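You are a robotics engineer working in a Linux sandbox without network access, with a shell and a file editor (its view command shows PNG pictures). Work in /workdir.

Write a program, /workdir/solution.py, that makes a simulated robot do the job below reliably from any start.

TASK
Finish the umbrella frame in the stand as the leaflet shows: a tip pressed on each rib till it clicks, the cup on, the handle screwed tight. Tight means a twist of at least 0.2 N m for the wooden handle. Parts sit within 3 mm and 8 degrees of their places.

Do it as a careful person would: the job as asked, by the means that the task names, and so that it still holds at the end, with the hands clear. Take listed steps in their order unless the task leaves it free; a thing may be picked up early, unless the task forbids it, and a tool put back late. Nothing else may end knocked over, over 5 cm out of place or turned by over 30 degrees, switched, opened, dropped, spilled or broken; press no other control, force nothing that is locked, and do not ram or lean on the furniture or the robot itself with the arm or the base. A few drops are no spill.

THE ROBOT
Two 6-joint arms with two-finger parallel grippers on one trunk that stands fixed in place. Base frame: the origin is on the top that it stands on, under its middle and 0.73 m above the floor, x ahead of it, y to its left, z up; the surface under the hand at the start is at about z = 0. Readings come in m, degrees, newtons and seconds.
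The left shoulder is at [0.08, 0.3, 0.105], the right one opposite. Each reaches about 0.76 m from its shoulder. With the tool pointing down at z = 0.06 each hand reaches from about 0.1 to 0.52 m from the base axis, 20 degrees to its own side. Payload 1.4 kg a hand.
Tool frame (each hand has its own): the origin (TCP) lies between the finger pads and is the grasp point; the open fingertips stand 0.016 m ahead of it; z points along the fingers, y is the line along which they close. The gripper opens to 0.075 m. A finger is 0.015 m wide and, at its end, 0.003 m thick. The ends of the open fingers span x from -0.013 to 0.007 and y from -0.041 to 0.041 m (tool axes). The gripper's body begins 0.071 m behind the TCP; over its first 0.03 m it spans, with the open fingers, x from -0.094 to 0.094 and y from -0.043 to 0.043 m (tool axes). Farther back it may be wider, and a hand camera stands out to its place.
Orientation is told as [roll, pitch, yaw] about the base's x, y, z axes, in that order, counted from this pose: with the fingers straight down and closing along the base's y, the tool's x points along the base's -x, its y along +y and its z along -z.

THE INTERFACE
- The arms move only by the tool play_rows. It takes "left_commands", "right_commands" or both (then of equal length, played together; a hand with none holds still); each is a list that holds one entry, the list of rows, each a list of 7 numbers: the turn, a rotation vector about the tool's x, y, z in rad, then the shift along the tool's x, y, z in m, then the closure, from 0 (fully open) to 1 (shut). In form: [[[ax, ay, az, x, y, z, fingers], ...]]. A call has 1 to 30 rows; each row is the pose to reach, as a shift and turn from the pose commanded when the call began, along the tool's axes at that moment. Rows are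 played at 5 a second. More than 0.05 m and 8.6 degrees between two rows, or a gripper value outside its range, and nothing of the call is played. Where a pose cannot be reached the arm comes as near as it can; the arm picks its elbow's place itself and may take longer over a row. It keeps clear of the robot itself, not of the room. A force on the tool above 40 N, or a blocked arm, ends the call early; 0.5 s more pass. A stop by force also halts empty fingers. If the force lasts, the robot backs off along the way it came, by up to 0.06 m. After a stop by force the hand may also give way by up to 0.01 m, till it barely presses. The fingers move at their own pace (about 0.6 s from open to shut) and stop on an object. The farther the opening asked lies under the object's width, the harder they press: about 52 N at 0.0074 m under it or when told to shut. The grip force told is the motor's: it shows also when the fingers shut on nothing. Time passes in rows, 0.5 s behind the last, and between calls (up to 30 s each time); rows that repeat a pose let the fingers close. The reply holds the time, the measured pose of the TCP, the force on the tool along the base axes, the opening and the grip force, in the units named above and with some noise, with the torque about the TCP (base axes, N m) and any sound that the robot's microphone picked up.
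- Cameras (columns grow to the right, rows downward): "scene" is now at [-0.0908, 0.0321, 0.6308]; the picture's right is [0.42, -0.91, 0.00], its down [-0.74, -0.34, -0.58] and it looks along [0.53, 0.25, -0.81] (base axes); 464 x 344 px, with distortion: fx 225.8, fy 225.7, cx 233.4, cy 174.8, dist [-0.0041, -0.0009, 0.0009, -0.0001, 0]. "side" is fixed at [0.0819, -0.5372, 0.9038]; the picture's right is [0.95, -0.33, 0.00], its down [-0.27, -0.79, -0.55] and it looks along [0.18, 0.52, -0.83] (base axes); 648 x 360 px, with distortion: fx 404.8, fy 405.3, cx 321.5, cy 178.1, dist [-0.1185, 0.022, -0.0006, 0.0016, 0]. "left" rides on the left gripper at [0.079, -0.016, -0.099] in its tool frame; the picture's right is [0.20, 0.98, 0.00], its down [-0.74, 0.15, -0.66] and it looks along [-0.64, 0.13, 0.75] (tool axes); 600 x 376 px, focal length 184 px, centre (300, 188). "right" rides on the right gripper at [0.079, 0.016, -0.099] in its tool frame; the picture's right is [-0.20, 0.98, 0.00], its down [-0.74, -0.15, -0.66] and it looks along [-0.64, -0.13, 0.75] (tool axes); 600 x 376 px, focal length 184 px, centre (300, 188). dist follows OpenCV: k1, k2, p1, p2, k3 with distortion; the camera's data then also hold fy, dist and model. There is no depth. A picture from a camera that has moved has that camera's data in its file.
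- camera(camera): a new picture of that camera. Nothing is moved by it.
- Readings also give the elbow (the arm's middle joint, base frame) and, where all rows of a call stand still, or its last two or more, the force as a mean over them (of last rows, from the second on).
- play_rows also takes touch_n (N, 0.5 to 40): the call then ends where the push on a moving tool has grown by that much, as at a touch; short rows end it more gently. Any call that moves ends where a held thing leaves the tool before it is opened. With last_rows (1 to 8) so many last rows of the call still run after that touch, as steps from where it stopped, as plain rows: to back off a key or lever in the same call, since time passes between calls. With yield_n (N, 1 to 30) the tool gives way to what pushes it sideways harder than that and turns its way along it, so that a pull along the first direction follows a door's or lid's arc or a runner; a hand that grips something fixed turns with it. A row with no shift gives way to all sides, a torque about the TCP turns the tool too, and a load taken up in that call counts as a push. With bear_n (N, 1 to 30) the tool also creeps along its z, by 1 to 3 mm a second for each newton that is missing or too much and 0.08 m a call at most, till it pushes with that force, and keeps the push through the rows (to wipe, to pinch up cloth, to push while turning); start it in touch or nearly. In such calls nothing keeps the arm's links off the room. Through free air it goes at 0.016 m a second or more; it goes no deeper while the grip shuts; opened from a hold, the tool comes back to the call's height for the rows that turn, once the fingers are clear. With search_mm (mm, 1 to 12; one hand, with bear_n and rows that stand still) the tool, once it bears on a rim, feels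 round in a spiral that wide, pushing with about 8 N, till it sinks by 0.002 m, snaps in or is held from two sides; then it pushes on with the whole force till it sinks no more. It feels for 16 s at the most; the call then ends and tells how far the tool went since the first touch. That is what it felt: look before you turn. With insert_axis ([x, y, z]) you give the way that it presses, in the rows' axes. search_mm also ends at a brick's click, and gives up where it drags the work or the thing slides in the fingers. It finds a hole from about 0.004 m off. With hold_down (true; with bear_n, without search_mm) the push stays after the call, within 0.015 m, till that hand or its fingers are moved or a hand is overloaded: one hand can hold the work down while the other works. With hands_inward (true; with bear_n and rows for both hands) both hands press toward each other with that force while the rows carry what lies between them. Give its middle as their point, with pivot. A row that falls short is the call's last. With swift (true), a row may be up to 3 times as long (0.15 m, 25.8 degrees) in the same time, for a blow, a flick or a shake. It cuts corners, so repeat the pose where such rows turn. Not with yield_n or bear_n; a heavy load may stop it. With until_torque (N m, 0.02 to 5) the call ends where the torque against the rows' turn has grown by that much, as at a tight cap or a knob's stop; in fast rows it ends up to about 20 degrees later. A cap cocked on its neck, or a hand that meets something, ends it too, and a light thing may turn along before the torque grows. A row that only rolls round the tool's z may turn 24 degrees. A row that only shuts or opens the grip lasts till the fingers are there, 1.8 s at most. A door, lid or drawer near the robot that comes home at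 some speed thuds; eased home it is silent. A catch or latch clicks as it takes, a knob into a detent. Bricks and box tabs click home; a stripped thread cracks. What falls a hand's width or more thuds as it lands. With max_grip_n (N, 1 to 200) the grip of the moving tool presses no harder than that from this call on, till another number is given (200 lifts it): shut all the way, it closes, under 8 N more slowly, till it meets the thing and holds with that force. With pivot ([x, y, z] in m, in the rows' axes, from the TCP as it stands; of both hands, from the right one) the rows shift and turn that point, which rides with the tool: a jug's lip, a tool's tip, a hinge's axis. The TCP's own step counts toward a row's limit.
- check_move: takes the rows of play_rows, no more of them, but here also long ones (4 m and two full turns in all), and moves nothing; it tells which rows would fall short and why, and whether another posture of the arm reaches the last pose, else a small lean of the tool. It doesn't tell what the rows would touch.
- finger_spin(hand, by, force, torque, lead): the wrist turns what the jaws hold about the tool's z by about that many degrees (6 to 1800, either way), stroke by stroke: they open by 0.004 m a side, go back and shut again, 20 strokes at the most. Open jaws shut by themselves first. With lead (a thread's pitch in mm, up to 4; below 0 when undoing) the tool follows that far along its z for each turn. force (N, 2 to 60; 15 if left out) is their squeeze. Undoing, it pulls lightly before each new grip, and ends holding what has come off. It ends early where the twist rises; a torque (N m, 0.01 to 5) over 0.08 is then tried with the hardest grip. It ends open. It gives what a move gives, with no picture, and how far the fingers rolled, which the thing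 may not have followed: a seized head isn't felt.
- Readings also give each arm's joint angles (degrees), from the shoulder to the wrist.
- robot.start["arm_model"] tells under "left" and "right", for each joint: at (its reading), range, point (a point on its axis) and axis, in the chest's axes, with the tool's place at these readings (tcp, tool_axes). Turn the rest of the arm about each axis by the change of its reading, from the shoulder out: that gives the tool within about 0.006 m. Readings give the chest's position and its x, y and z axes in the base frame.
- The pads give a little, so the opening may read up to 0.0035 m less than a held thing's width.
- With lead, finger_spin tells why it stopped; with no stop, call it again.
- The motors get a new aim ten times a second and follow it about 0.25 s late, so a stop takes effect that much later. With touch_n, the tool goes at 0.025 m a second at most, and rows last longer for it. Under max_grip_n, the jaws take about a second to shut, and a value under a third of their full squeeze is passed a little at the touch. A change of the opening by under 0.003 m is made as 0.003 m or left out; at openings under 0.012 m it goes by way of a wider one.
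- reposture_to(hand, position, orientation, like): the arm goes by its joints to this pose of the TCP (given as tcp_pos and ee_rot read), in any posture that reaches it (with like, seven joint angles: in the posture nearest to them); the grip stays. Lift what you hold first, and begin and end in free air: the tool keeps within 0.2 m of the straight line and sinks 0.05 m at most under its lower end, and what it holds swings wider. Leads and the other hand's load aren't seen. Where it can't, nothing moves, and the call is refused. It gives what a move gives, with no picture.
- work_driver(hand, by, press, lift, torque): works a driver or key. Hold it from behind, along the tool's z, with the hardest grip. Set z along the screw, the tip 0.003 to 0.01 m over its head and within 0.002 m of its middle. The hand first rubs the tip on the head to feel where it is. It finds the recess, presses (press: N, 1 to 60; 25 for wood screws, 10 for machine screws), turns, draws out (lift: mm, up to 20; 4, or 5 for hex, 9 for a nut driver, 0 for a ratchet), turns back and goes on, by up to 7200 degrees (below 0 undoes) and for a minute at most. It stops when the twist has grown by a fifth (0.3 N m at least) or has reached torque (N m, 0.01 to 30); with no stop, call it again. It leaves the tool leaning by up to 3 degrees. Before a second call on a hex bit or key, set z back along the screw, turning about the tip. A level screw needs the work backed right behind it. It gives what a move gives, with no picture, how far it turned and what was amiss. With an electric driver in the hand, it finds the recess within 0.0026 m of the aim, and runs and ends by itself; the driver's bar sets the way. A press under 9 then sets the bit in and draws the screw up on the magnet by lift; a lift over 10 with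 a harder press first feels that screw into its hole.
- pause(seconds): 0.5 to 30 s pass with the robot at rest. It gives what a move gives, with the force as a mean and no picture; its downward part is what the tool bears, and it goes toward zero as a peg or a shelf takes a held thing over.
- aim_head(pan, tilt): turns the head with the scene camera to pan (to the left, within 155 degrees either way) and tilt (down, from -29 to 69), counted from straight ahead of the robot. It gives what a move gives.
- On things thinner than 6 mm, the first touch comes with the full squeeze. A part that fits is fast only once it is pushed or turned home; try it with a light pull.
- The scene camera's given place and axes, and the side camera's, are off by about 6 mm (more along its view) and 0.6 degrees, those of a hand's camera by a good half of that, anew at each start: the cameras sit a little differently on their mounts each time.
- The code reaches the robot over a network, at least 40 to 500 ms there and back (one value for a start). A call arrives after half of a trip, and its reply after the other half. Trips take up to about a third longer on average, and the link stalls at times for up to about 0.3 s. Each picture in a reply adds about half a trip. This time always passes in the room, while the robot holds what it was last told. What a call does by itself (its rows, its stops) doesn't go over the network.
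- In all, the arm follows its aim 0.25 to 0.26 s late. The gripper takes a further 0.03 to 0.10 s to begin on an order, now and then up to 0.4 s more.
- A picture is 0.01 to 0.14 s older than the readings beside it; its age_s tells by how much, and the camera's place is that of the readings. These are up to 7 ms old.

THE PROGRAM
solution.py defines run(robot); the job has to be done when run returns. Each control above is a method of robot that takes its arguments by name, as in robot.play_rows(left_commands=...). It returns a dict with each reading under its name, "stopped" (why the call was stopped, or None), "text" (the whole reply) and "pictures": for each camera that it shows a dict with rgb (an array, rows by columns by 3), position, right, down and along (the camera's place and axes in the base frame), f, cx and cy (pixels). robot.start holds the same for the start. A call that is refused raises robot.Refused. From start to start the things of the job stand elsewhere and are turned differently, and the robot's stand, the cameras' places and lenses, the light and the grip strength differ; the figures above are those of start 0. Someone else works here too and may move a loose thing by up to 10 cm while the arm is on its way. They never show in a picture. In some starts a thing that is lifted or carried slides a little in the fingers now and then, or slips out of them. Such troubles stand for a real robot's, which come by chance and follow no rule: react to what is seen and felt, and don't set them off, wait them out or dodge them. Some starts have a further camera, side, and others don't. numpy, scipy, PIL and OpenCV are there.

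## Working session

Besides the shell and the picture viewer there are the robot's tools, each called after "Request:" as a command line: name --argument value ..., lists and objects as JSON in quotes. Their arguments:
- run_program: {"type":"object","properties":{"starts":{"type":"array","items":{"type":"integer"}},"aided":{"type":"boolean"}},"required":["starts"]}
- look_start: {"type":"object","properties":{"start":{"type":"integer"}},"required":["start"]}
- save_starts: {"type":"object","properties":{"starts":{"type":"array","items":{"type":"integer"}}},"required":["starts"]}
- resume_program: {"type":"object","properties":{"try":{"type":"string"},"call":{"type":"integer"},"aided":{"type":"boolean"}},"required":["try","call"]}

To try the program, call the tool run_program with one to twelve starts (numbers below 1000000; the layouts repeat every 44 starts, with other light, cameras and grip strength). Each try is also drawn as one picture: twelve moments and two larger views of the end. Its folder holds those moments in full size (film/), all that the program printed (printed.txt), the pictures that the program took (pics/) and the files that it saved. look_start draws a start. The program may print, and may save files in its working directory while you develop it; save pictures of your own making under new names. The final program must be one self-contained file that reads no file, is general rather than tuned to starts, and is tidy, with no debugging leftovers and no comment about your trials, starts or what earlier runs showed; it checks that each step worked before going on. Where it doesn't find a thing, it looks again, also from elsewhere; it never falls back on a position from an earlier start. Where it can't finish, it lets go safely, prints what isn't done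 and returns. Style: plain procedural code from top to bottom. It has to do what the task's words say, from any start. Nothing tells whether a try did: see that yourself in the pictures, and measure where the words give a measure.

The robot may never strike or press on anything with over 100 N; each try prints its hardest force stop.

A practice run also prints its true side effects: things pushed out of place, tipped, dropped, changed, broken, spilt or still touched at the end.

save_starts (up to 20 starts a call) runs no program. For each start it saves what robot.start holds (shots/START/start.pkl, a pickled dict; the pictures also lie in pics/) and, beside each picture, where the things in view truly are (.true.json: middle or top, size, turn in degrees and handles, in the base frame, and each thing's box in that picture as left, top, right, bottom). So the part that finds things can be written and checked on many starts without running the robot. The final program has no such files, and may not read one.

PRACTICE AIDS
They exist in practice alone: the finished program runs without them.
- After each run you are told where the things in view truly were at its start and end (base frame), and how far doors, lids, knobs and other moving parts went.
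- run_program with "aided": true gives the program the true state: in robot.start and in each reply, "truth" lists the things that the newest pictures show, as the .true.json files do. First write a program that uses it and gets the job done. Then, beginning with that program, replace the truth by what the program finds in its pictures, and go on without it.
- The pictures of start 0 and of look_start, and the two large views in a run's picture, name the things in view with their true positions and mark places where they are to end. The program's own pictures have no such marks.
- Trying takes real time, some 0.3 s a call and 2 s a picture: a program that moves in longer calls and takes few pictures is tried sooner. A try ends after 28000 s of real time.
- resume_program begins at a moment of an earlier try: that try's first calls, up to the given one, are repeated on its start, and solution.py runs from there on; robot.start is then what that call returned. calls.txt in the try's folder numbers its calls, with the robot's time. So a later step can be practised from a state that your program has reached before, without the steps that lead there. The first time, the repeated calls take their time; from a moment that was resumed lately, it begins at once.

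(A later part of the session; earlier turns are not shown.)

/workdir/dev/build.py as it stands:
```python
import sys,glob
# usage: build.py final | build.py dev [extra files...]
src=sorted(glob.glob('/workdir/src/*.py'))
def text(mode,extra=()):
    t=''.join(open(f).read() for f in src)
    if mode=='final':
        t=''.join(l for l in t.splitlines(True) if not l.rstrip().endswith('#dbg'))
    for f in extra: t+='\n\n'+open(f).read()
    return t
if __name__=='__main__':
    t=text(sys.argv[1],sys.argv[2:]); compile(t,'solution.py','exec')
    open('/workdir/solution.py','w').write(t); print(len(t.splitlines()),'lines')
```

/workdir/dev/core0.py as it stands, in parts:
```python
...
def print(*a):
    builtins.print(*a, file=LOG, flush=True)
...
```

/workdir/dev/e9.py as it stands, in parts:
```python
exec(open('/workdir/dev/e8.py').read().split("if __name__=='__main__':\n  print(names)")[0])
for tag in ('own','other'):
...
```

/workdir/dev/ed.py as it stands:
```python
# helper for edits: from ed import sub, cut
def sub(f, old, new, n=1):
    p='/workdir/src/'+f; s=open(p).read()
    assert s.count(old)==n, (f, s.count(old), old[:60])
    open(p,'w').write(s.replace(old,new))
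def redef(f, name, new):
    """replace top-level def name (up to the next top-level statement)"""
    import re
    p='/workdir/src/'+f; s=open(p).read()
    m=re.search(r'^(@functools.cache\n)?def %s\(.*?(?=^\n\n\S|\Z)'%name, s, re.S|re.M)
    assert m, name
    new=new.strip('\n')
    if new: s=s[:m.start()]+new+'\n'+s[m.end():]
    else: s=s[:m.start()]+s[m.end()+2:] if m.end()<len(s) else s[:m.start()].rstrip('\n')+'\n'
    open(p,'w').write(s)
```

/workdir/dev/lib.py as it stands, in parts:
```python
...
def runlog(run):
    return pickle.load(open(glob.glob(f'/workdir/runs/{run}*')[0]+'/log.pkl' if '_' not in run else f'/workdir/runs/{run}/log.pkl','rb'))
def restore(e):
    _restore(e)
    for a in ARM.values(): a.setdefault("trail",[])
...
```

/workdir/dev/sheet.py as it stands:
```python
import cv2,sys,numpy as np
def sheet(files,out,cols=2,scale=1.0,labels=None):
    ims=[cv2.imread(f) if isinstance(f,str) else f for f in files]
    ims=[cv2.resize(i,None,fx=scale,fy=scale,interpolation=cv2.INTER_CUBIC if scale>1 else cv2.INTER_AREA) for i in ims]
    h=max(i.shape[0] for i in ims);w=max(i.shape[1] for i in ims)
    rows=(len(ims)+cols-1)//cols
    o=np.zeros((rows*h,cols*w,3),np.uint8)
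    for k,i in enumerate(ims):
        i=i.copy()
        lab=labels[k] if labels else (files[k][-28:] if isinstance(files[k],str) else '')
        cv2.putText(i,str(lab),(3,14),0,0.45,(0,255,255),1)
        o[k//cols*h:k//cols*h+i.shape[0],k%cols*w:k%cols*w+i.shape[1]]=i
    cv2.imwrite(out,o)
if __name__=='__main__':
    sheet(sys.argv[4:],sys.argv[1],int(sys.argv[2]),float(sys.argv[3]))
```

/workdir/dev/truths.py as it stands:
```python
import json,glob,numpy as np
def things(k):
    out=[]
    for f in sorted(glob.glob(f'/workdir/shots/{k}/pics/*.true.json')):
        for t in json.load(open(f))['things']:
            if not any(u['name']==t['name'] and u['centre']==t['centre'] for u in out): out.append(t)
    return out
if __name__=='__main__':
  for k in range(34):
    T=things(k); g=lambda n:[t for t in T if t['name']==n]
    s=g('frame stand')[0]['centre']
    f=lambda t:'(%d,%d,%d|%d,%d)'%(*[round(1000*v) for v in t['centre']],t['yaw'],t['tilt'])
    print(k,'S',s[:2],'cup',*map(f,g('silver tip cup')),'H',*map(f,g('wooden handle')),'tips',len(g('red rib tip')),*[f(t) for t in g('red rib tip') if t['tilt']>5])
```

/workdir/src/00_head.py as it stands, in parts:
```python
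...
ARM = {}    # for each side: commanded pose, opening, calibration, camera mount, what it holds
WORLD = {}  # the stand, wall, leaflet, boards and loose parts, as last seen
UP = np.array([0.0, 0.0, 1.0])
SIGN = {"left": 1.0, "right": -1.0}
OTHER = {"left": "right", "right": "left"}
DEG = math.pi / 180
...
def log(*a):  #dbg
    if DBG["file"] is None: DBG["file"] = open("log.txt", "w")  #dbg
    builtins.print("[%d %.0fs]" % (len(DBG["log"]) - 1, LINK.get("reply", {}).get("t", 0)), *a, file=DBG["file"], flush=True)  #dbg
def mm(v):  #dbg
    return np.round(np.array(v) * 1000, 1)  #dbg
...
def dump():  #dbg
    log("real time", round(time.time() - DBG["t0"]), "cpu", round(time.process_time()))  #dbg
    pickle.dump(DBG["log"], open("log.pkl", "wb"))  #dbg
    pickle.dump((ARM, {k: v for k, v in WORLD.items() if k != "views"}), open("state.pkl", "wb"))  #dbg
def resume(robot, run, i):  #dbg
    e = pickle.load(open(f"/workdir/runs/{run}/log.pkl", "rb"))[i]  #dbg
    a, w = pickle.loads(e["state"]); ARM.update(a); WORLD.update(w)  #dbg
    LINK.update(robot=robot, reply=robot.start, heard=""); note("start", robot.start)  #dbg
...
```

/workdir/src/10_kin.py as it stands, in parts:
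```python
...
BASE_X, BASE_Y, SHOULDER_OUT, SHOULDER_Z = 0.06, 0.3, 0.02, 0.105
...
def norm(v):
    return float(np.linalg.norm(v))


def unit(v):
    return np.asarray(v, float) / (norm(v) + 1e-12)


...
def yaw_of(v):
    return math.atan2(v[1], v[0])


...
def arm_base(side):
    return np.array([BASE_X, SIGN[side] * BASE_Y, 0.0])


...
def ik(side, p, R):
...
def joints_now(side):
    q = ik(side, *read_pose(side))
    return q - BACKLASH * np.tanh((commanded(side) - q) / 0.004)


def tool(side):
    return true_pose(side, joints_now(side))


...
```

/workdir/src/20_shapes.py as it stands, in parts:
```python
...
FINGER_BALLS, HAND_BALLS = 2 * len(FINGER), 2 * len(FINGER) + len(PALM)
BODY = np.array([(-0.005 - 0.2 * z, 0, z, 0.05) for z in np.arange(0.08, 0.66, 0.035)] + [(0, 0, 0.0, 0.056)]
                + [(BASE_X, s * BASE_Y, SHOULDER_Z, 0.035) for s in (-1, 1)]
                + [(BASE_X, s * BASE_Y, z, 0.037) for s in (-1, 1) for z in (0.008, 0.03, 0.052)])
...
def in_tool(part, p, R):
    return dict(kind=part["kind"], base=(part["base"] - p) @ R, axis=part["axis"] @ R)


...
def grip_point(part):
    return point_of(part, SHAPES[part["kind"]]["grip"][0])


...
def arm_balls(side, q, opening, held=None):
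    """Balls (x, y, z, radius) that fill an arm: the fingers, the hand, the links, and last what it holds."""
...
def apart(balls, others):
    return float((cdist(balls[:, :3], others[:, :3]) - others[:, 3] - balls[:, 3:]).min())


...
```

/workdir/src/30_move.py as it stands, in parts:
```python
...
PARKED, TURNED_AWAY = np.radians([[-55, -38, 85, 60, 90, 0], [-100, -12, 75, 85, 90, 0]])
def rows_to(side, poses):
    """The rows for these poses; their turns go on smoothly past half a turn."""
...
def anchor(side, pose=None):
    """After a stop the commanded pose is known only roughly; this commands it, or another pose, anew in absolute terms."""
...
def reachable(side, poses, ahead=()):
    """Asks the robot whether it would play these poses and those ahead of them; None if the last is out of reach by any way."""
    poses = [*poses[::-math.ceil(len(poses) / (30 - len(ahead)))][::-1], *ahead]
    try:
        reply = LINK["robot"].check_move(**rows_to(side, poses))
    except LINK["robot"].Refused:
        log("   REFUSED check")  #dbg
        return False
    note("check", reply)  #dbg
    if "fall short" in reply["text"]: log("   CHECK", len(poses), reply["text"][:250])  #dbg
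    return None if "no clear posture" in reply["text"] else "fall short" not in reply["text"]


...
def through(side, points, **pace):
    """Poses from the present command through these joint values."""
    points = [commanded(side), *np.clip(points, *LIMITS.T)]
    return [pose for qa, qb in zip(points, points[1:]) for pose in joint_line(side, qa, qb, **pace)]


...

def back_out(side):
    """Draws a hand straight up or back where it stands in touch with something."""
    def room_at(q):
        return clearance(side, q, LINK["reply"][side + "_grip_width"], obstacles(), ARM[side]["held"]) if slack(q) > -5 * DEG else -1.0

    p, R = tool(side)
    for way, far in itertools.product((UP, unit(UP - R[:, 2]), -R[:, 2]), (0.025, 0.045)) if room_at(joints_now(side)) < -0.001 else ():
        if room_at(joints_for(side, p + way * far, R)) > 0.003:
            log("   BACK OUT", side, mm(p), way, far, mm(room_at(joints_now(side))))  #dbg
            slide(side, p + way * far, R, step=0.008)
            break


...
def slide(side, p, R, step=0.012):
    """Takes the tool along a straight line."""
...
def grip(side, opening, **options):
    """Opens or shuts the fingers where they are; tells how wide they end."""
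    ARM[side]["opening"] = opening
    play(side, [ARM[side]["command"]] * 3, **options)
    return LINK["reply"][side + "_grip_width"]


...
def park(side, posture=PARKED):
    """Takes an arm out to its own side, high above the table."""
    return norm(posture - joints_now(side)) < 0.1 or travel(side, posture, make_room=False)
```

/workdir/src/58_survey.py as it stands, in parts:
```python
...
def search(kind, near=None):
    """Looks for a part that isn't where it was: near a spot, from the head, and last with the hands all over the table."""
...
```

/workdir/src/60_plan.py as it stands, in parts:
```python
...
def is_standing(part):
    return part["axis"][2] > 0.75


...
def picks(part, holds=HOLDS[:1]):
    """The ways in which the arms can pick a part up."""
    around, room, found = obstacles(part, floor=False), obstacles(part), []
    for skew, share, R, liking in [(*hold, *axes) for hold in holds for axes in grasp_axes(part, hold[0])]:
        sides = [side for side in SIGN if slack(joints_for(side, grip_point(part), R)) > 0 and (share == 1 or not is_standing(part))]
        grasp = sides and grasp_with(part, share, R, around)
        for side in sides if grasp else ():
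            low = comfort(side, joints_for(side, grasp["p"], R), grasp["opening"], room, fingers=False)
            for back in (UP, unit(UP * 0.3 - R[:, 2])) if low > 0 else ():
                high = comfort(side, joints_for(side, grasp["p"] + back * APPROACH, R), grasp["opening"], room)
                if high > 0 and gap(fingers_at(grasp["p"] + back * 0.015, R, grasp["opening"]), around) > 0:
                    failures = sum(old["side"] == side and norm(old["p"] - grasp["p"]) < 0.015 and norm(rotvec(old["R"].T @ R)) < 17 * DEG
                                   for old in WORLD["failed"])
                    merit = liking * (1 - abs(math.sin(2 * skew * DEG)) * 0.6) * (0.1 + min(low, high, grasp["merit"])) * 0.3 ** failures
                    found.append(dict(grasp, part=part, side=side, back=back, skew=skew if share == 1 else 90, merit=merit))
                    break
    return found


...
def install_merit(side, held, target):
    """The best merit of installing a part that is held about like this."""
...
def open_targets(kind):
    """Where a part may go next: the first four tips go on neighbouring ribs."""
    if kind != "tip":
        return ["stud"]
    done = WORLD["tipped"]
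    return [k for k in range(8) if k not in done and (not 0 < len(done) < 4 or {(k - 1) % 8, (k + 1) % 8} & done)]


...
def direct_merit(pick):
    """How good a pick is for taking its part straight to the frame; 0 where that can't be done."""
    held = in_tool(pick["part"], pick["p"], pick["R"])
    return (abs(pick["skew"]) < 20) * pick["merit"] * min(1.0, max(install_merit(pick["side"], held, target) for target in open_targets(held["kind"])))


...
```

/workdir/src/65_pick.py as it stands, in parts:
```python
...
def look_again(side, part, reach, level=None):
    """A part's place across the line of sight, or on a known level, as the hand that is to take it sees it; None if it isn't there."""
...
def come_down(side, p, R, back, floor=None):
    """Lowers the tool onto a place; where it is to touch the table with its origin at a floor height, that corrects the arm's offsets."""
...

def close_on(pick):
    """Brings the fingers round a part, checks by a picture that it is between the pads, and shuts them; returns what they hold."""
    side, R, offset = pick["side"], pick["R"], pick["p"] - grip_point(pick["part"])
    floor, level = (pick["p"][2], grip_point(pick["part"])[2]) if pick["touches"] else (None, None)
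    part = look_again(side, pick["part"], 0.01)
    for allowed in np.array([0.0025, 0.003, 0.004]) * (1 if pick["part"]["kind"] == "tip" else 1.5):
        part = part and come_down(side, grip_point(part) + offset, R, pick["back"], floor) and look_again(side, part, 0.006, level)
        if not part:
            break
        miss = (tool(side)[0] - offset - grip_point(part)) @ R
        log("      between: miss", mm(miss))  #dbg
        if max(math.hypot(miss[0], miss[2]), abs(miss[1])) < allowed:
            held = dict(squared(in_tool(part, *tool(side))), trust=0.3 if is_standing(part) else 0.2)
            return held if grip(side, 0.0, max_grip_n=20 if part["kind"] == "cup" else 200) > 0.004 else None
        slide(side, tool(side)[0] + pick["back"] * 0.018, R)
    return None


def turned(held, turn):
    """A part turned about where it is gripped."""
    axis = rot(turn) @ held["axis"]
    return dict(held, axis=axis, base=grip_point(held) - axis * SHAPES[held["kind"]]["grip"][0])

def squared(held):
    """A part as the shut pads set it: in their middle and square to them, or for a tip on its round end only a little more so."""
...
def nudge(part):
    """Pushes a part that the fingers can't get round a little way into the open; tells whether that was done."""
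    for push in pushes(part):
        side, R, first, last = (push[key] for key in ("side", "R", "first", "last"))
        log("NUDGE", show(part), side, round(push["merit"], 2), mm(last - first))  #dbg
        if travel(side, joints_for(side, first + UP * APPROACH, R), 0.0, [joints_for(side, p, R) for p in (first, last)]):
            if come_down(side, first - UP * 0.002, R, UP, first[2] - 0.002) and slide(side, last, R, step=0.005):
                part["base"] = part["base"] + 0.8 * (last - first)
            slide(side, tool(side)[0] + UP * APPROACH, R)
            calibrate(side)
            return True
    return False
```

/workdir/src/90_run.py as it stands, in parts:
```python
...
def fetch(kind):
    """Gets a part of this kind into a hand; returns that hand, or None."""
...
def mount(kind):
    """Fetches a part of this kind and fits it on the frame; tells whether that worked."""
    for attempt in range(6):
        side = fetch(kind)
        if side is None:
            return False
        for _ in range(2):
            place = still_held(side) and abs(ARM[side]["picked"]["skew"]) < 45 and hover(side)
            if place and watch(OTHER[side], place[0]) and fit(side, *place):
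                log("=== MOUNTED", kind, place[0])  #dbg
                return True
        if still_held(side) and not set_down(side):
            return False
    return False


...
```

```bash
cd /workdir; cat runs/044_start1/log.txt | head -20; cd dev; cat > o3.py <<'EOF'
from lib import *
L = runlog('044_start1'); restore(L[-1])
for s in SIGN: ARM[s]['cal'] = np.zeros(12)
out = pickle.load(open('../runs/044_start1/oracle.pkl', 'rb'))
D = []
for side, line, n, opening, text, oq in out:
    m = re.search(r'\(row (\d+): (.*?); short by (\S+) m', text.replace('\n', ' '))
    k = int(m[1]) - 1 - n if m else len(line)
    D.append((side, line, opening, k, m[2] if m else 'ok'))
if __name__ == '__main__':
    import collections
    print(collections.Counter((d[0], d[4]) for d in D))
    print('same for both openings', sum(a[3] == b[3] for a, b in zip(D[::2], D[1::2])), len(D) // 2)
    for s in SIGN: print(s, np.bincount([max(d[3], 0) for d in D if d[0] == s and d[2] == 0]))
EOF
python3 o3.py
```

```text
[12 1068s] real time 758 cpu 5
Counter({('left', "the arm would meet the robot's body"): 398, ('right', "the arm would meet the robot's body"): 346, ('right', 'the arm would meet the other arm'): 54, ('left', 'ok'): 2})
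same for both openings 400 400
left [91  7  4 10  5 10  9  3 10  8  7  8  1  3  5  3  3  1  1  3  1  3  3  1]
right [107  10   3  10   6   6   7   3   7   7   4   4   3   1   2   7   4   1   3   1   1   3]
```

```bash
cd /workdir/dev; cat > o4.py <<'EOF'
from o3 import *
print([L[-1].get(s + '_grip_width') for s in SIGN], [[e.get(s + '_grip_width') for s in SIGN] for e in L if e['tag'] == 'move'][-3:])
D = [d for d in D if d[2] == 0 and "other" not in d[4]]
base = np.array([(BASE_X, BASE_Y, z, 0.037) for z in (0.008, 0.03, 0.052)])
for opening in (0.0, 0.03, 0.075):
  for s in SIGN:
    r = []
    for side, line, _, k, why in D:
        if side == s and 0 < k < len(line):
            p, R = line[k]; b = arm_balls(s, ik(s, p, R), opening)
            r.append([apart(b[:FINGER_BALLS], base), apart(b[FINGER_BALLS:HAND_BALLS], base), apart(b[HAND_BALLS:HAND_BALLS + 8], BODY)])
    r = np.array(r); print(opening, s, len(r), 'fingers', mm(np.percentile(r[:, 0], [0, 10, 25, 50, 75, 90])), 'min', mm(np.percentile(r.min(1), [0, 10, 25, 50, 75, 90])))
EOF
python3 o4.py
```

```text
[0.0751, 0.0751] [[0.0296, 0.0751], [0.0296, 0.0751], [0.0751, 0.0751]]
0.0 left 108 fingers [ 1.4 23.9 38.4 46.  67.2 77.4] min [-17.4   7.2  22.   29.9  40.4  53.9]
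0.0 right 79 fingers [ 5.9 22.9 33.  56.  65.8 77.5] min [-5.  11.7 26.8 44.7 62.3 70.5]
0.03 left 108 fingers [-6.9 15.2 26.8 34.4 57.7 70.8] min [-17.4   4.7  18.5  27.9  40.4  51.6]
0.03 right 79 fingers [ 0.7 18.6 28.8 47.9 62.7 69.3] min [-5.  10.4 21.8 40.9 57.8 67.6]
0.075 left 108 fingers [-20.3  -1.3   9.2  17.9  43.   64.2] min [-20.3  -5.3   7.5  15.1  32.5  43.1]
0.075 right 79 fingers [-3.5  5.3 23.1 38.1 54.1 65.8] min [-5.   3.6 17.7 31.4 50.7 61.4]
```

```bash
cd /workdir/dev; cat > o5.py <<'EOF'
from o3 import *
D = [d for d in D if d[2] == 0 and "other" not in d[4] and 0 < d[3] < len(d[1])]
P = np.array([d[1][d[3]][0] for d in D]); Rs = np.array([d[1][d[3]][1] for d in D]); sg = np.array([SIGN[d[0]] for d in D])
dirs = np.array([unit(d[1][0][0] - d[1][1][0]) for d in D]); P = P + 0.002 * dirs
print(len(D))
def dist(x, nh, nb):
    h = x[:4 * nh].reshape(nh, 4); b = x[4 * nh:].reshape(nb, 4)
    hl = h[None, :, :3] * np.c_[np.ones(len(sg)), -sg, np.ones(len(sg))][:, None]
    c = P[:, None] + np.einsum('nij,nkj->nki', Rs, hl)
    d = np.linalg.norm(c[:, :, None] - b[None, None, :, :3], axis=3) - h[None, :, None, 3] - b[None, None, :, 3]
    return d.reshape(len(P), -1)
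rng = np.random.default_rng(1)
for nh, nb in ((2, 1), (3, 1), (3, 2), (4, 2), (5, 3)):
    best = None
    for t in range(25):
        h = np.c_[rng.uniform(-0.08, 0.08, nh), rng.uniform(-0.04, 0.04, nh), rng.uniform(-0.12, 0.0, nh), np.full(nh, 0.03)]
        b = np.c_[0.06 + rng.normal(0, 0.005, nb), 0.3 + rng.normal(0, 0.03, nb), rng.uniform(0, 0.08, nb), np.full(nb, 0.045)]
        x0 = np.r_[h.ravel(), b.ravel()]
        r = least_squares(lambda x: np.r_[dist(x, nh, nb).min(1) / 0.002, (x - x0) / 0.05], x0, loss='cauchy', max_nfev=60)
        if best is None or r.cost < best.cost: best = r
    e = dist(best.x, nh, nb).min(1)
    print(nh, nb, round(best.cost), 'within 3mm', (abs(e) < 0.003).mean().round(2), 'hand', mm(best.x[:4 * nh].reshape(-1, 4)).round().tolist(), 'body', mm(best.x[4 * nh:].reshape(-1, 4)).round().tolist())
EOF
time python3 o5.py
```

```text
187
2 1 12 within 3mm 1.0 hand [[2.0, 20.0, -22.0, 30.0], [-0.0, -0.0, -0.0, 8046.0]] body [[83.0, 271.0, 8109.0, 45.0]]
3 1 12 within 3mm 1.0 hand [[0.0, 0.0, 0.0, 30.0], [7.0, 38.0, -115.0, 30.0], [-16.0, -26.0, -109.0, 30.0]] body [[90.0, 262.0, -8008.0, 7996.0]]
3 2 14 within 3mm 1.0 hand [[0.0, 0.0, 0.0, 30.0], [115.0, 13.0, -121.0, 22.0], [-27.0, -3.0, -75.0, 45.0]] body [[67.0, 310.0, 105.0, 51.0], [72.0, 278.0, -6849.0, 6836.0]]
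4 2 14 within 3mm 1.0 hand [[-0.0, 0.0, 0.0, 2020.0], [-76.0, -14.0, -9.0, 30.0], [-56.0, 2.0, -61.0, 30.0], [-75.0, 23.0, -36.0, 30.0]] body [[152.0, 291.0, 2083.0, 46.0], [88.0, 213.0, -2047.0, 46.0]]
5 3 30 within 3mm 0.98 hand [[-26.0, 12.0, -36.0, 110.0], [4.0, -24.0, -45.0, 105.0], [43.0, 37.0, -93.0, 27.0], [-20.0, -15.0, -113.0, 40.0], [0.0, -0.0, 0.0, 154.0]] body [[157.0, 298.0, 444.0, 273.0], [96.0, 205.0, 580.0, 409.0], [122.0, 254.0, 196.0, 25.0]]
real	0m18.734s
user	0m18.813s
sys	0m0.068s
```

```bash
cd /workdir/dev; cat > o5.py <<'EOF'
from o3 import *
D = [d for d in D if d[2] == 0 and "other" not in d[4] and 0 < d[3] < len(d[1])]
S = []
for side, line, _, k, _ in D:
    S += [(SIGN[side], *line[k], -1), (SIGN[side], *line[k - 1], 1)] + [(SIGN[side], *line[j], 1) for j in range(k - 4, -1, -4)]
    p, R = line[k]; S.append((SIGN[side], p + 2 * (p - line[k - 1][0]), R, -2))
sg, P, Rs, y = (np.array(a) for a in zip(*S))
def dist(x, nh, nb):
    h = x[:4 * nh].reshape(nh, 4); b = x[4 * nh:].reshape(nb, 4)
    hl = h[None, :, :3] * np.c_[np.ones(len(sg)), -sg, np.ones(len(sg))][:, None]
    c = P[:, None] + np.einsum('nij,nkj->nki', Rs, hl)
    d = np.linalg.norm(c[:, :, None] - b[None, None, :, :3], axis=3) - h[None, :, None, 3] - b[None, None, :, 3]
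    return d.reshape(len(P), -1)
rng = np.random.default_rng(1)
need = np.where(y == -2, 0.004, 0.0005)
for nh, nb in ((2, 1), (3, 2), (4, 3), (6, 4)):
    best = None
    for t in range(14):
        h = np.c_[rng.uniform(-0.08, 0.08, nh), rng.uniform(-0.04, 0.04, nh), rng.uniform(-0.12, 0.0, nh), np.full(nh, 0.03)]
        b = np.c_[0.06 + rng.normal(0, 0.005, nb), 0.3 + rng.normal(0, 0.05, nb), rng.uniform(0, 0.08, nb), np.full(nb, 0.045)]
        x0 = np.r_[h.ravel(), b.ravel()]
        w = np.tile([0.05, 0.05, 0.05, 0.01], nh + nb)
        r = least_squares(lambda x: np.r_[np.maximum(need - np.sign(y) * dist(x, nh, nb).min(1), 0) / 0.002, (x - x0) / w], x0, loss='soft_l1', max_nfev=50)
        if best is None or r.cost < best.cost: best = r
    e = dist(best.x, nh, nb).min(1)[y == -1]
    print(nh, nb, round(best.cost), 'within 3mm', (abs(e + 0.002) < 0.004).mean().round(2), 'hand', mm(best.x[:4 * nh].reshape(-1, 4)).round().astype(int).tolist(), 'body', mm(best.x[4 * nh:].reshape(-1, 4)).round().astype(int).tolist())
EOF
time python3 o5.py
```

```text
2 1 350 within 3mm 0.91 hand [[-2, 0, -5, 98], [-3, 2, -74, 30]] body [[63, 276, 940, 826]]
3 2 283 within 3mm 0.88 hand [[2, 1, 1, 25], [-25, 0, -65, 66], [79, 10, -91, 29]] body [[72, 247, -630, 627], [70, 306, 102, 37]]
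4 3 257 within 3mm 0.82 hand [[-23, -1, -67, 56], [67, 12, -82, 24], [-43, 0, -61, 56], [2, 1, 0, 17]] body [[64, 340, 47, 37], [80, 300, 100, 36], [79, 224, -268, 275]]
6 4 294 within 3mm 0.8 hand [[-8, -40, -72, 23], [63, 9, -64, 30], [-19, 38, -73, 24], [-102, -64, -74, 34], [23, 16, -118, 31], [0, 2, -9, 35]] body [[146, 264, 49, -6], [82, 218, -185, 182], [80, 307, 85, 30], [78, 311, 66, 29]]
real	0m41.881s
user	1m22.868s
sys	0m0.160s
```

```bash
cd /workdir/dev; cat > o6.py <<'EOF'
from o3 import *
D = [d for d in D if d[2] == 0]
im = np.full((700, 1400, 3), 255, np.uint8)
for j, s in enumerate(SIGN):
  o = np.array([350 + 700 * j, 350])
  for r in (40, 60, 80, 100, 120, 140): cv2.circle(im, tuple(o), int(r * 2.3), (200, 200, 200), 1)
  for side, line, _, k, why in D:
    if side != s or k < 0: continue
    p, R = line[min(k, len(line) - 1)]
    v = (arm_base('left') - p) * [1, 1, 0]; t = R.T @ v; r = norm(v)
    a = math.atan2(t[1], t[0]); toward = t[2] / r
    col = (0, 0, 255) if toward > 0.45 else (0, 160, 255) if toward > 0.15 else (0, 160, 0) if toward > -0.15 else (255, 0, 0)
    c = tuple((o + r * 2300 * np.array([math.cos(a), -math.sin(a)])).astype(int))
    cv2.circle(im, c, 5, col, -1 if 'other' not in why else 1)
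    cv2.putText(im, '%d' % round(yaw_of(-v) / DEG / 10), (c[0] + 5, c[1]), 0, 0.35, (0, 0, 0), 1)
cv2.imwrite('a.png', im)
EOF
python3 o6.py
```

```text
(no output)
```

View /workdir/dev/a.png

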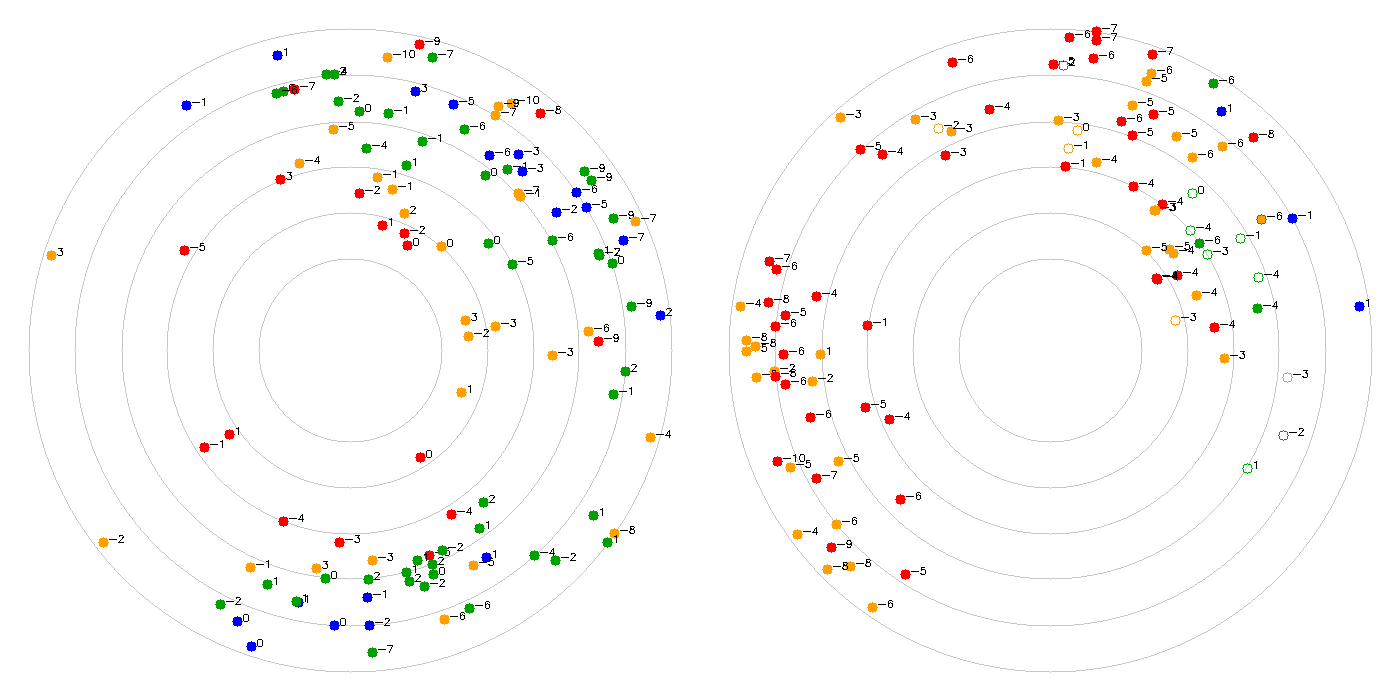

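```bash
cd /workdir/dev; cat > y5.py <<'EOF'
def run(robot):
  try:
    resume(robot, "037_start1", 434)
    WORLD.setdefault("turn", 0.0); WORLD.setdefault("undone", [])
    for s in SIGN: ARM[s].setdefault("trail", [])
    for s in SIGN: park(s)
    out = []
    old = pickle.load(open("/workdir/runs/044_start1/oracle.pkl", "rb"))[::2]
    for side in SIGN:
        park(side); park(OTHER[side], TURNED_AWAY)
        grip(side, 0.0)
        for s, line, _, _, before, _ in [o for o in old if o[0] == side][:110]:
            poses = through(side, [ik(side, *line[0])])
            poses = poses[::-math.ceil(len(poses) / 7)][::-1]
            try: text = robot.check_move(**rows_to(side, poses + line))["text"]
            except robot.Refused as e: text = "REFUSED " + str(e)
            out.append((side, line, len(poses), 0.0, text, joints_now(OTHER[side])))
    pickle.dump(out, open("oracle.pkl", "wb"))
  except Exception:
    import traceback; log(traceback.format_exc())
  finally:
    dump()
EOF
cd ..; python3 dev/build.py dev dev/y5.py
```

```text
2295 lines
```

Request:
resume_program --try "037_start1" --call 434 --aided true

```text
start 1: the program ran to its end; ended at 989 s after 234 calls; force stops 0; side effects: none; picture: runs/045_start1/film.png
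truly, at the start (base frame, m): silver tip cup middle [0.114, -0.053, 0.008], turned 147.0 degrees; red rib tip middle [0.343, 0.183, 0.017], turned -106.0 degrees; red rib tip middle [0.111, 0.075, 0.005], turned 59.0 degrees; red rib tip middle [0.262, 0.2, 0.026], turned -90.0 degrees; red rib tip middle [0.262, 0.14, 0.026], turned -90.0 degrees; red rib tip middle [0.312, 0.2, 0.026], turned -90.0 degrees; red rib tip middle [0.312, 0.14, 0.026], turned -90.0 degrees; red rib tip middle [0.108, 0.273, 0.005], turned 89.0 degrees; red rib tip middle [0.177, 0.148, 0.005], turned -20.0 degrees; wooden handle middle [0.18, -0.128, 0.015], turned 14.0 degrees; tipping leaflet middle [0.503, -0.289, 0.133], turned -92.0 degrees; handle board middle [0.297, -0.234, 0.012], turned -90.0 degrees; tip board middle [0.287, 0.17, 0.01], turned -90.0 degrees; frame stand middle [0.287, -0.03, 0.105], turned -90.0 degrees
truly, at the end (base frame, m): silver tip cup middle [0.114, -0.053, 0.008], turned 147.0 degrees; red rib tip middle [0.227, -0.03, 0.186], turned 135.0 degrees; red rib tip middle [0.287, 0.03, 0.186], turned 73.0 degrees; red rib tip middle [0.329, -0.072, 0.186], turned -114.0 degrees; red rib tip middle [0.287, -0.09, 0.186], turned -138.0 degrees; red rib tip middle [0.245, -0.072, 0.186], turned -149.0 degrees; red rib tip middle [0.347, -0.03, 0.186], turned -138.0 degrees; red rib tip middle [0.108, 0.273, 0.005], turned 89.0 degrees; red rib tip middle [0.245, 0.013, 0.186], turned 45.0 degrees; wooden handle middle [0.18, -0.128, 0.015], turned 14.0 degrees
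```

```bash
cd /workdir; cat runs/045_start1/log.txt | head -20; cd dev; cat > o7.py <<'EOF'
from o3 import *
new = pickle.load(open('../runs/045_start1/oracle.pkl', 'rb'))
for s in SIGN:
    old = [d for d in D[::2] if d[0] == s][:110]; r = []
    for d, (side, line, n, opening, text, oq) in zip(old, [o for o in new if o[0] == s]):
        m = re.search(r'\(row (\d+): (.*?); short by (\S+) m', text.replace('\n', ' '))
        k = int(m[1]) - 1 - n if m else len(line)
        if max(k, d[3]) > 0: r.append((d[3], k))
    print(s, r)
EOF
python3 o7.py
```

```text
[14 937s] real time 182 cpu 2
left [(1, -1), (14, 14), (23, 23), (-1, 5), (11, 12), (3, 3), (22, 23), (10, 10), (-1, 4), (15, 15), (21, 22), (16, 15), (-1, 1), (9, 9), (11, 10), (16, 17), (17, 17), (4, 9), (7, 7), (8, 8), (1, 1), (10, 10), (5, 5), (11, 14), (8, 8), (4, 8), (13, 14), (4, 6), (7, 8), (14, 18), (3, 3), (7, 7), (15, 18), (13, 13), (8, 8), (8, 8), (6, 6), (5, 5), (3, 3), (2, 2), (-1, 4), (15, 15), (8, 9), (3, 4), (8, 13), (9, 9), (8, 8), (11, 11), (12, 14), (-1, 3), (21, 23), (9, 9), (10, 10), (-1, 2), (19, 18), (-1, 5), (6, 6), (10, 10), (22, 23), (11, 11), (9, 14), (20, 21), (3, 4), (6, 6), (9, 13), (5, 5), (9, 9), (1, 3), (-1, 2), (16, 17), (-1, 3), (5, 8)]
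right [(-1, 5), (8, 13), (-1, 4), (-1, 4), (-1, 2), (18, 17), (3, 9), (8, 18), (9, 10), (16, 15), (1, 4), (16, 17), (-1, 5), (18, 16), (2, 3), (7, 21), (-1, 8), (3, 4), (5, 10), (2, 15), (3, 4), (15, 20), (8, 9), (15, 23), (6, 10), (18, 15), (15, 18), (4, 7), (-1, 2), (-1, 4), (7, 13), (8, 8), (17, 20), (19, 17), (15, 8), (9, 17), (-1, 4), (-1, 5), (9, 12), (5, 3), (-1, 8), (-1, 5), (16, 22), (20, 17), (-1, 5), (7, 11), (-1, 6), (4, 5), (3, 3), (-1, 3), (12, 9), (6, 17), (13, 22), (-1, 5), (11, 17), (12, 16), (5, 19), (-1, 8), (-1, 3), (-1, 5), (6, 8), (-1, 5), (4, 11), (3, 1), (14, 19), (10, 10), (-1, 9), (-1, 5), (-1, 5), (-1, 8), (-1, 1), (-1, 5), (3, 3), (-1, 8), (-1, 7), (-1, 5), (11, 20), (-1, 4), (15, 18), (8, 11), (1, 4), (6, 4)]
```

```bash
cd /workdir; cat > /tmp/e.py <<'EOF'
import sys; sys.path.insert(0,'/workdir/dev')
from ed import sub, redef
sub('30_move.py', '''    back_out(side)
    anchor(side)
    for attempt in range(4):
''', '''    back_out(side)
    anchor(side)
    if opening < arm["opening"] - 0.005:
        grip(side, opening)
    for attempt in range(4):
''')
sub('30_move.py', '''    """Asks the robot whether it would play these poses and those ahead of them; None if the last is out of reach by any way."""
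''', '''    """Asks the robot whether it would play these poses and those ahead of them, with the fingers as wide as they now are;
    None if the last is out of reach by any way."""
''')
EOF
python3 /tmp/e.py; cat > dev/y6.py <<'EOF'
def run(robot):
  try:
    resume(robot, "037_start1", 434)
    WORLD.setdefault("turn", 0.0); WORLD.setdefault("undone", [])
    for s in SIGN: ARM[s].setdefault("trail", [])
    log(fetch("tip"))
  except Exception:
    import traceback; log(traceback.format_exc())
  finally:
    dump()
EOF
python3 dev/build.py dev dev/y6.py
```

```text
2286 lines
```

Request:
resume_program --try "037_start1" --call 434 --aided true

```text
start 1: the program ran to its end; ended at 1553 s after 319 calls; force stops 0; side effects: tip6 is still touched; picture: runs/046_start1/film.png
truly, at the start (base frame, m): silver tip cup middle [0.114, -0.053, 0.008], turned 147.0 degrees; red rib tip middle [0.343, 0.183, 0.017], turned -106.0 degrees; red rib tip middle [0.111, 0.075, 0.005], turned 59.0 degrees; red rib tip middle [0.262, 0.2, 0.026], turned -90.0 degrees; red rib tip middle [0.262, 0.14, 0.026], turned -90.0 degrees; red rib tip middle [0.312, 0.2, 0.026], turned -90.0 degrees; red rib tip middle [0.312, 0.14, 0.026], turned -90.0 degrees; red rib tip middle [0.108, 0.273, 0.005], turned 89.0 degrees; red rib tip middle [0.177, 0.148, 0.005], turned -20.0 degrees; wooden handle middle [0.18, -0.128, 0.015], turned 14.0 degrees; tipping leaflet middle [0.503, -0.289, 0.133], turned -92.0 degrees; handle board middle [0.297, -0.234, 0.012], turned -90.0 degrees; tip board middle [0.287, 0.17, 0.01], turned -90.0 degrees; frame stand middle [0.287, -0.03, 0.105], turned -90.0 degrees
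truly, at the end (base frame, m): silver tip cup middle [0.114, -0.053, 0.008], turned 147.0 degrees; red rib tip middle [0.227, -0.03, 0.186], turned 135.0 degrees; red rib tip middle [0.287, 0.03, 0.186], turned 73.0 degrees; red rib tip middle [0.329, -0.072, 0.186], turned -114.0 degrees; red rib tip middle [0.287, -0.09, 0.186], turned -138.0 degrees; red rib tip middle [0.245, -0.072, 0.186], turned -149.0 degrees; red rib tip middle [0.1, 0.158, 0.047], turned 108.0 degrees; red rib tip middle [0.245, 0.013, 0.186], turned 45.0 degrees; wooden handle middle [0.18, -0.128, 0.015], turned 14.0 degrees; tip board middle [0.287, 0.17, 0.01], turned -90.0 degrees; frame stand middle [0.287, -0.03, 0.105], turned -90.0 degrees; handle board middle [0.297, -0.234, 0.012], turned -90.0 degrees
```

```bash
cd /workdir/dev; cat > sm2 <<'EOF'
#!/bin/bash
# compact log: sm2 RUN START from to
P="${P:-PLAN|PICK|LOST|SEARCH|NO WAY|REFUSED|CHECK|NUDGE|come down|STOP|again|between|Error|===}" W=400 ./sm $@ | sed -E 's/the arm would meet//; s/no clear posture.*/NONE/; s/; another posture.*/ alt/; s/hand row [0-9, ]*\(row//; s/ and [0-9.]* degrees//; s/ tilt 8[0-9]//; s/ [0-9]+s\]/]/' | cut -c1-${W:-140}
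EOF
chmod +x sm2; ./sm2 046 1 0 2000 | head -70
```

```text
(no output)
```

```bash
cd /workdir/dev; cat sm; P="PLAN|PICK|NUDGE|come down|STOP|again|between|Error|SEARCH" ./sm2 046 1 0 2000 | head -70; wc ../runs/046_start1/log.txt
```

```text
#!/bin/bash
# usage: sm RUN START [from] [to] : key events
sed -n '/recentre/,$p' /workdir/runs/$1_start$2/log.txt | grep -E "${P:-PICK|===|LOST|SEARCH|SET DOWN|NOT CAUGHT|hover|NO WAY|SCREW|Trace|Error|CHECK|REFUSED}" | awk -v a=${3:-0} -v b=${4:-99999} '{n=substr($1,2)+0} n>=a && n<=b' | sed -e 's/  */ /g' -e 's/score /s/; s/ fit / f/; s/merit /m/; s/direct /d/; s/would fall short: //; s/; it does with.*//; s/ (1 is at the shoulder)//' | cut -c1-${W:-150}
  180  3278 17607 ../runs/046_start1/log.txt
```

```bash
cd /workdir/dev; sed -i "s#sed -n '/recentre/,\$p' #cat #" sm; P="PLAN|PICK|NUDGE|come down|STOP|again|between|Error|SEARCH" ./sm2 046 1 0 2000 | head -80
```

```text
[0] PLAN tip [111. 274. 5.] yaw -90 s0.73 f0.00 err [-0.9 2.8 0.3] 85 left value 0.08
[10] PLAN tip [110. 281. 5.] yaw -90 s0.55 f0.34 err [-1.4 9.8 0.3] 85 left value 0.03
[16] NUDGE tip [105. 283. 5.] yaw -92 s0.69 f0.42 err [-7. 11.8 0.3] 85 right -0.32 [ -0. -50. 0.]
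[22] STOP None ["right hand out of reach, approached as far as the arm can: row 5 (row 5:  the robot's body; short by 0.005 m)"]
[24] PLAN tip [105. 283. 5.] yaw -92 s0.69 f0.42 err [-7. 11.8 0.3] 85 None value 0.00
[32] NUDGE tip [106. 281. 5.] yaw -92 s0.71 f0.43 err [-5.9 9.5 0.3] 85 right -0.39 [ -0. -50. 0.]
[39] STOP None ["right hand out of reach, approached as far as the arm can: row 5 (row 5:  the robot's body; short by 0.004 m)"]
[41] PLAN tip [106. 281. 5.] yaw -92 s0.71 f0.43 err [-5.9 9.5 0.3] 85 None value 0.00
[48] PICK tip [101. 274. 8.] yaw -97 s0.70 f0.46 err [-3.7 4.4 3.2] 86 right m0.05 d0.00 skew 54 lean 50 open 45.1 back True
[50] PLAN tip [101. 274. 8.] yaw -97 s0.70 f0.46 err [-3.7 4.4 3.2] 86 right value 0.00
[56] NUDGE tip [102. 273. 8.] yaw -94 s0.70 f0.45 err [-2.7 3.7 3.1] 86 right -0.39 [ -0. -50. 0.]
[63] STOP None ["right hand out of reach, approached as far as the arm can: row 5 (row 5:  the robot's body; short by 0.006 m)"]
[65] PLAN tip [102. 273. 8.] yaw -94 s0.70 f0.45 err [-2.7 3.7 3.1] 86 right value 0.01
[67] STOP stopped in row 3 (left hand): the arm was blocked (upper arm on the other arm); the commanded pose is now the measured one []
[75] PICK tip [101. 275. 8.] yaw -95 s0.70 f0.45 err [-3.8 5. 3.1] 86 right m0.03 d0.00 skew 54 lean 50 open 45.1 back True
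[77] PLAN tip [101. 275. 8.] yaw -95 s0.70 f0.45 err [-3.8 5. 3.1] 86 right value 0.00
[83] NUDGE tip [101. 276. 8.] yaw -94 s0.72 f0.48 err [-3.7 6. 3.1] 86 right -0.46 [ -0. -50. 0.]
[92] STOP None ["right hand out of reach, approached as far as the arm can: row 5 (row 5:  the robot's body; short by 0.005 m)"]
[94] STOP None ['right hand out of reach, approached as far as the arm can: row 4 (row 4:  the other arm; short by 0.008 m)']
[95] PLAN tip [101. 276. 8.] yaw -94 s0.72 f0.48 err [-3.7 6. 3.1] 86 right value 0.00
[101] PICK tip [115. 276. 5.] yaw -83 s0.71 f0.46 err [-4.3 8.6 0.2] 86 left m0.10 d0.10 skew 0 lean 62 open 19.6 back False
[107] PICK tip [115. 276. 5.] yaw -83 s0.71 f0.46 err [-4.3 8.6 0.2] 86 right m0.14 d0.06 skew 0 lean -52 open 19.6 back False
[112] again tip [114. 277. 6.] yaw -83 s0.71 f0.46 err [-5.5 9.1 1.5] 86 [0.53] moved [-1.2 0.5 1.3]
[120] come down True [1.5 5. 5.7] [1.0, -3.4, 2.8]
[121] again tip [114. 275. 2.] yaw -85 s0.71 f0.46 err [-3.4 7.2 -2.9] 85 [0.43] moved [-0.1 -1.9 -4.4]
[121] between: miss [-7.7 -0.8 0.7]
[128] come down True [2.2 2.5 0.1] [-0.6, -7.1, 1.4]
[129] again tip [114. 275. 2.] yaw -85 s0.71 f0.46 err [-3.5 7.2 -2.9] 85 [0.47] moved [-0.1 -0. 0. ]
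[129] between: miss [-4.1 -1.1 -2. ]
[136] come down True [2. 2.1 0.2] [-0.4, -6.2, 2.3]
[137] again tip [114. 275. 2.] yaw -86 s0.71 f0.46 err [-3.5 7.3 -2.9] 85 [0.46] moved [-0. 0. 0.1]
[137] between: miss [-3.7 -0.8 -2. ]
[139] PLAN tip [115. 276. 5.] yaw -83 s0.71 f0.46 err [-2.3 8.6 0.2] 85 left value 0.03
[145] PICK tip [112. 277. 5.] yaw -86 s0.69 f0.45 err [-6.1 9.5 0.2] 85 left m0.03 d0.03 skew 13 lean 67 open 21.4 back False
[149] PICK tip [112. 277. 5.] yaw -86 s0.69 f0.45 err [-6.1 9.5 0.2] 85 right m0.02 d0.01 skew -13 lean -46 open 21.7 back True
[154] again tip [116. 277. 6.] yaw -85 s0.69 f0.45 err [-1.7 9.4 1.3] 85 [0.47] moved [ 4.5 -0.1 1. ]
[162] come down True [1.8 5.9 6. ] [0.1, -6.0, 3.7]
[163] again tip [116. 275. 2.] yaw -85 s0.69 f0.45 err [-1.4 7.4 -3.3] 85 [0.4] moved [ 0.3 -2. -4.5]
[163] between: miss [-8.5 1.3 1.9]
[169] come down True [ 2.4 6.1 -0.1] [0.1, -5.4, 3.3]
[170] again tip [116. 275. 2.] yaw -85 s0.69 f0.45 err [-1.6 7.4 -3.1] 85 [0.44] moved [-0.1 0.1 0.1]
[170] between: miss [-7.3 0. 0.6]
[176] come down True [2.5 5. 0.3] [0.3, -3.6, 3.6]
[177] again tip [116. 275. 2.] yaw -85 s0.69 f0.45 err [-1.6 7.4 -3.2] 85 [0.45] moved [-0. -0. -0.1]
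[177] between: miss [-6.6 -0.1 -0. ]
[179] PLAN tip [112. 277. 5.] yaw -86 s0.69 f0.45 err [-6.1 9.5 0.2] 85 left value 0.01
[186] PICK tip [114. 277. 5.] yaw -86 s0.78 f0.48 err [-3.3 9.5 0.2] 85 left m0.01 d0.01 skew 13 lean 67 open 21.4 back False
[190] PICK tip [114. 277. 5.] yaw -86 s0.78 f0.48 err [-3.3 9.5 0.2] 85 right m0.01 d0.00 skew -13 lean -46 open 21.7 back True
[195] again tip [116. 277. 6.] yaw -85 s0.78 f0.48 err [-1.9 9.6 0.9] 85 [0.47] moved [1.6 0.2 0.6]
[201] come down True [2. 5.1 5.8] [-0.3, -5.2, 4.0]
[202] again tip [116. 275. 1.] yaw -84 s0.78 f0.48 err [-1.7 7.6 -3.6] 85 [0.4] moved [ 0.3 -2. -4.4]
[202] between: miss [-8.1 1.1 1.2]
[209] come down True [ 1.9 6.4 -0. ] [0.8, -3.8, 3.8]
[210] again tip [116. 275. 1.] yaw -85 s0.78 f0.48 err [-1.8 7.6 -3.6] 85 [0.39] moved [-0.2 -0. -0.1]
[210] between: miss [-7.7 0.7 0.6]
[214] STOP None ["right hand out of reach, approached as far as the arm can: row 4 (row 4:  the robot's body; short by 0.004 m)"]
[217] PLAN tip [114. 277. 5.] yaw -86 s0.78 f0.48 err [-3.3 9.5 0.2] 85 right value 0.00
[223] NUDGE tip [111. 279. 5.] yaw -86 s0.69 f0.43 err [-6.6 11. 0.2] 85 right -0.17 [ -0. -50. 0.]
[231] STOP None ["right hand out of reach, approached as far as the arm can: row 4 (row 4:  the robot's body; short by 0.004 m)"]
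[233] PLAN tip [111. 279. 5.] yaw -86 s0.69 f0.43 err [-6.6 11. 0.2] 85 left value 0.00
[239] PICK tip [112. 277. 5.] yaw -87 s0.68 f0.41 err [-5.4 9.7 0.2] 85 right m0.03 d0.00 skew 90 lean -52 open 16.1 back False
[243] again tip [115. 278. 6.] yaw -85 s0.68 f0.41 err [-2.8 10.7 1.5] 85 [0.46] moved [2.8 1. 1.2]
[250] come down True [2.7 0.7 6.9] [-0.2, -7.8, 1.5]
[251] again tip [114. 276. 2.] yaw -85 s0.68 f0.41 err [-2.6 9.3 -3.3] 85 [0.4] moved [-0.8 -2.4 -4.7]
[251] between: miss [-5.1 -1.9 -2.2]
[259] come down True [2.3 2.1 0.1] [-2.1, -7.3, 1.5]
[260] again tip [114. 276. 2.] yaw -85 s0.68 f0.41 err [-2.7 9.2 -3.4] 85 [0.41] moved [-0.1 -0.1 -0.2]
[260] between: miss [-4.2 -0.8 -2.4]
[266] come down True [ 0.6 0.6 -0.1] [-1.3, -7.9, 1.0]
[267] again tip [114. 276. 1.] yaw -85 s0.68 f0.41 err [-2.7 9.2 -3.6] 85 [0.4] moved [-0. -0.1 -0.1]
[267] between: miss [-2.7 1. -2.7]
[271] PLAN tip [112. 277. 5.] yaw -87 s0.68 f0.41 err [ 6.6 124.7 0.2] 85 left value 0.00
[277] SEARCH tip [0.1123 0.2773 0.0052]
[291] PLAN tip [101. 157. 5.] yaw 0 s0.76 f0.00 err [-5.1 4.8 0.3] 85 left value 1.10
[302] PICK tip [101. 156. 5.] yaw -2 s0.79 f0.52 err [-4.4 3.7 0.2] 85 left m1.10 d1.10 skew 0 lean 82 open 31.6 back True
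[309] again tip [101. 154. 5.] yaw -3 s0.79 f0.52 err [-4.5 1.9 0. ] 85 [0.61] moved [-0.1 -1.9 -0.2]
[315] come down True [-0.8 0.5 2.1] [1.2, 0.7, 9.6]
[316] again tip [101. 154. 5.] yaw -2 s0.79 f0.52 err [-4.7 1.1 0.3] 85 [0.48] moved [-0.1 -0.7 0.2]
[316] between: miss [0.7 1.2 0.1]
```

```bash
cd /workdir; cat > /tmp/e.py <<'EOF'
import sys; sys.path.insert(0,'/workdir/dev')
from ed import sub, redef
redef('65_pick.py', 'close_on', '''
def close_on(pick):
    """Brings the fingers round a part, checks by a picture that it is between the pads, and shuts them; returns what they hold.
    A hold that is well off the planned one serves only to lay the part elsewhere."""
    side, R, offset = pick["side"], pick["R"], pick["p"] - grip_point(pick["part"])
    floor, level = (pick["p"][2], grip_point(pick["part"])[2]) if pick["touches"] else (None, None)
    part, drift = look_again(side, pick["part"], 0.01), np.zeros(3)
    for allowed in (0.0025, 0.003, 0.0075):
        aim = part and grip_point(part) + offset - drift
        part = part and come_down(side, aim, R, pick["back"], floor) and look_again(side, part, 0.006, level)
        if not part:
            break
        miss, drift = (tool(side)[0] - offset - grip_point(part)) @ R, 0.8 * (tool(side)[0] - aim) * [1, 1, 0]
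        log("      between: miss", mm(miss))  #dbg
        off = max(math.hypot(miss[0], miss[2]), abs(miss[1])) / (1 if part["kind"] == "tip" else 1.5)
        if off < allowed:
            pick["rough"] |= off > 0.0045
            held = dict(squared(in_tool(part, *tool(side))), trust=0.3 if is_standing(part) else 0.2)
            return held if grip(side, 0.0, max_grip_n=20 if part["kind"] == "cup" else 200) > 0.004 else None
        slide(side, tool(side)[0] + pick["back"] * 0.018, R)
    return None
''')
sub('60_plan.py', 'skew=skew if share == 1 else 90, merit=merit))', 'skew=skew, rough=share < 1 or abs(skew) > 45, merit=merit))')
sub('60_plan.py', '''    return (abs(pick["skew"]) < 20) * pick["merit"] * min(1.0, max(install_merit(pick["side"], held, target) for target in open_targets(held["kind"])))
''', '''    if pick["rough"] or abs(pick["skew"]) > 20:
        return 0.0
    return pick["merit"] * min(1.0, max(install_merit(pick["side"], held, target) for target in open_targets(held["kind"])))
''')
sub('90_run.py', 'abs(ARM[side]["picked"]["skew"]) < 45 and', 'not ARM[side]["picked"]["rough"] and')
sub('65_pick.py', '''            if come_down(side, first - UP * 0.002, R, UP, first[2] - 0.002) and slide(side, last, R, step=0.005):
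''', '''            come_down(side, first - UP * 0.002, R, UP, first[2] - 0.002)
            if norm(tool(side)[0] - first) < 0.012 and slide(side, last, R, step=0.005):
''')
EOF
python3 /tmp/e.py; python3 dev/build.py dev dev/y6.py
```

```text
2293 lines
```

Request:
resume_program --try "037_start1" --call 434 --aided true

```text
start 1: the program ran to its end; ended at 1440 s after 244 calls; force stops 0; side effects: tip6 is still touched; picture: runs/047_start1/film.png
truly, at the start (base frame, m): silver tip cup middle [0.114, -0.053, 0.008], turned 147.0 degrees; red rib tip middle [0.343, 0.183, 0.017], turned -106.0 degrees; red rib tip middle [0.111, 0.075, 0.005], turned 59.0 degrees; red rib tip middle [0.262, 0.2, 0.026], turned -90.0 degrees; red rib tip middle [0.262, 0.14, 0.026], turned -90.0 degrees; red rib tip middle [0.312, 0.2, 0.026], turned -90.0 degrees; red rib tip middle [0.312, 0.14, 0.026], turned -90.0 degrees; red rib tip middle [0.108, 0.273, 0.005], turned 89.0 degrees; red rib tip middle [0.177, 0.148, 0.005], turned -20.0 degrees; wooden handle middle [0.18, -0.128, 0.015], turned 14.0 degrees; tipping leaflet middle [0.503, -0.289, 0.133], turned -92.0 degrees; handle board middle [0.297, -0.234, 0.012], turned -90.0 degrees; tip board middle [0.287, 0.17, 0.01], turned -90.0 degrees; frame stand middle [0.287, -0.03, 0.105], turned -90.0 degrees
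truly, at the end (base frame, m): silver tip cup middle [0.114, -0.053, 0.008], turned 147.0 degrees; red rib tip middle [0.227, -0.03, 0.186], turned 135.0 degrees; red rib tip middle [0.329, -0.072, 0.186], turned -114.0 degrees; red rib tip middle [0.245, -0.072, 0.186], turned -149.0 degrees; red rib tip middle [0.347, -0.03, 0.186], turned -138.0 degrees; red rib tip middle [0.12, 0.239, 0.055], turned -138.0 degrees; red rib tip middle [0.245, 0.013, 0.186], turned 45.0 degrees; wooden handle middle [0.18, -0.128, 0.015], turned 14.0 degrees; tip board middle [0.287, 0.17, 0.01], turned -90.0 degrees; frame stand middle [0.287, -0.03, 0.105], turned -90.0 degrees
```

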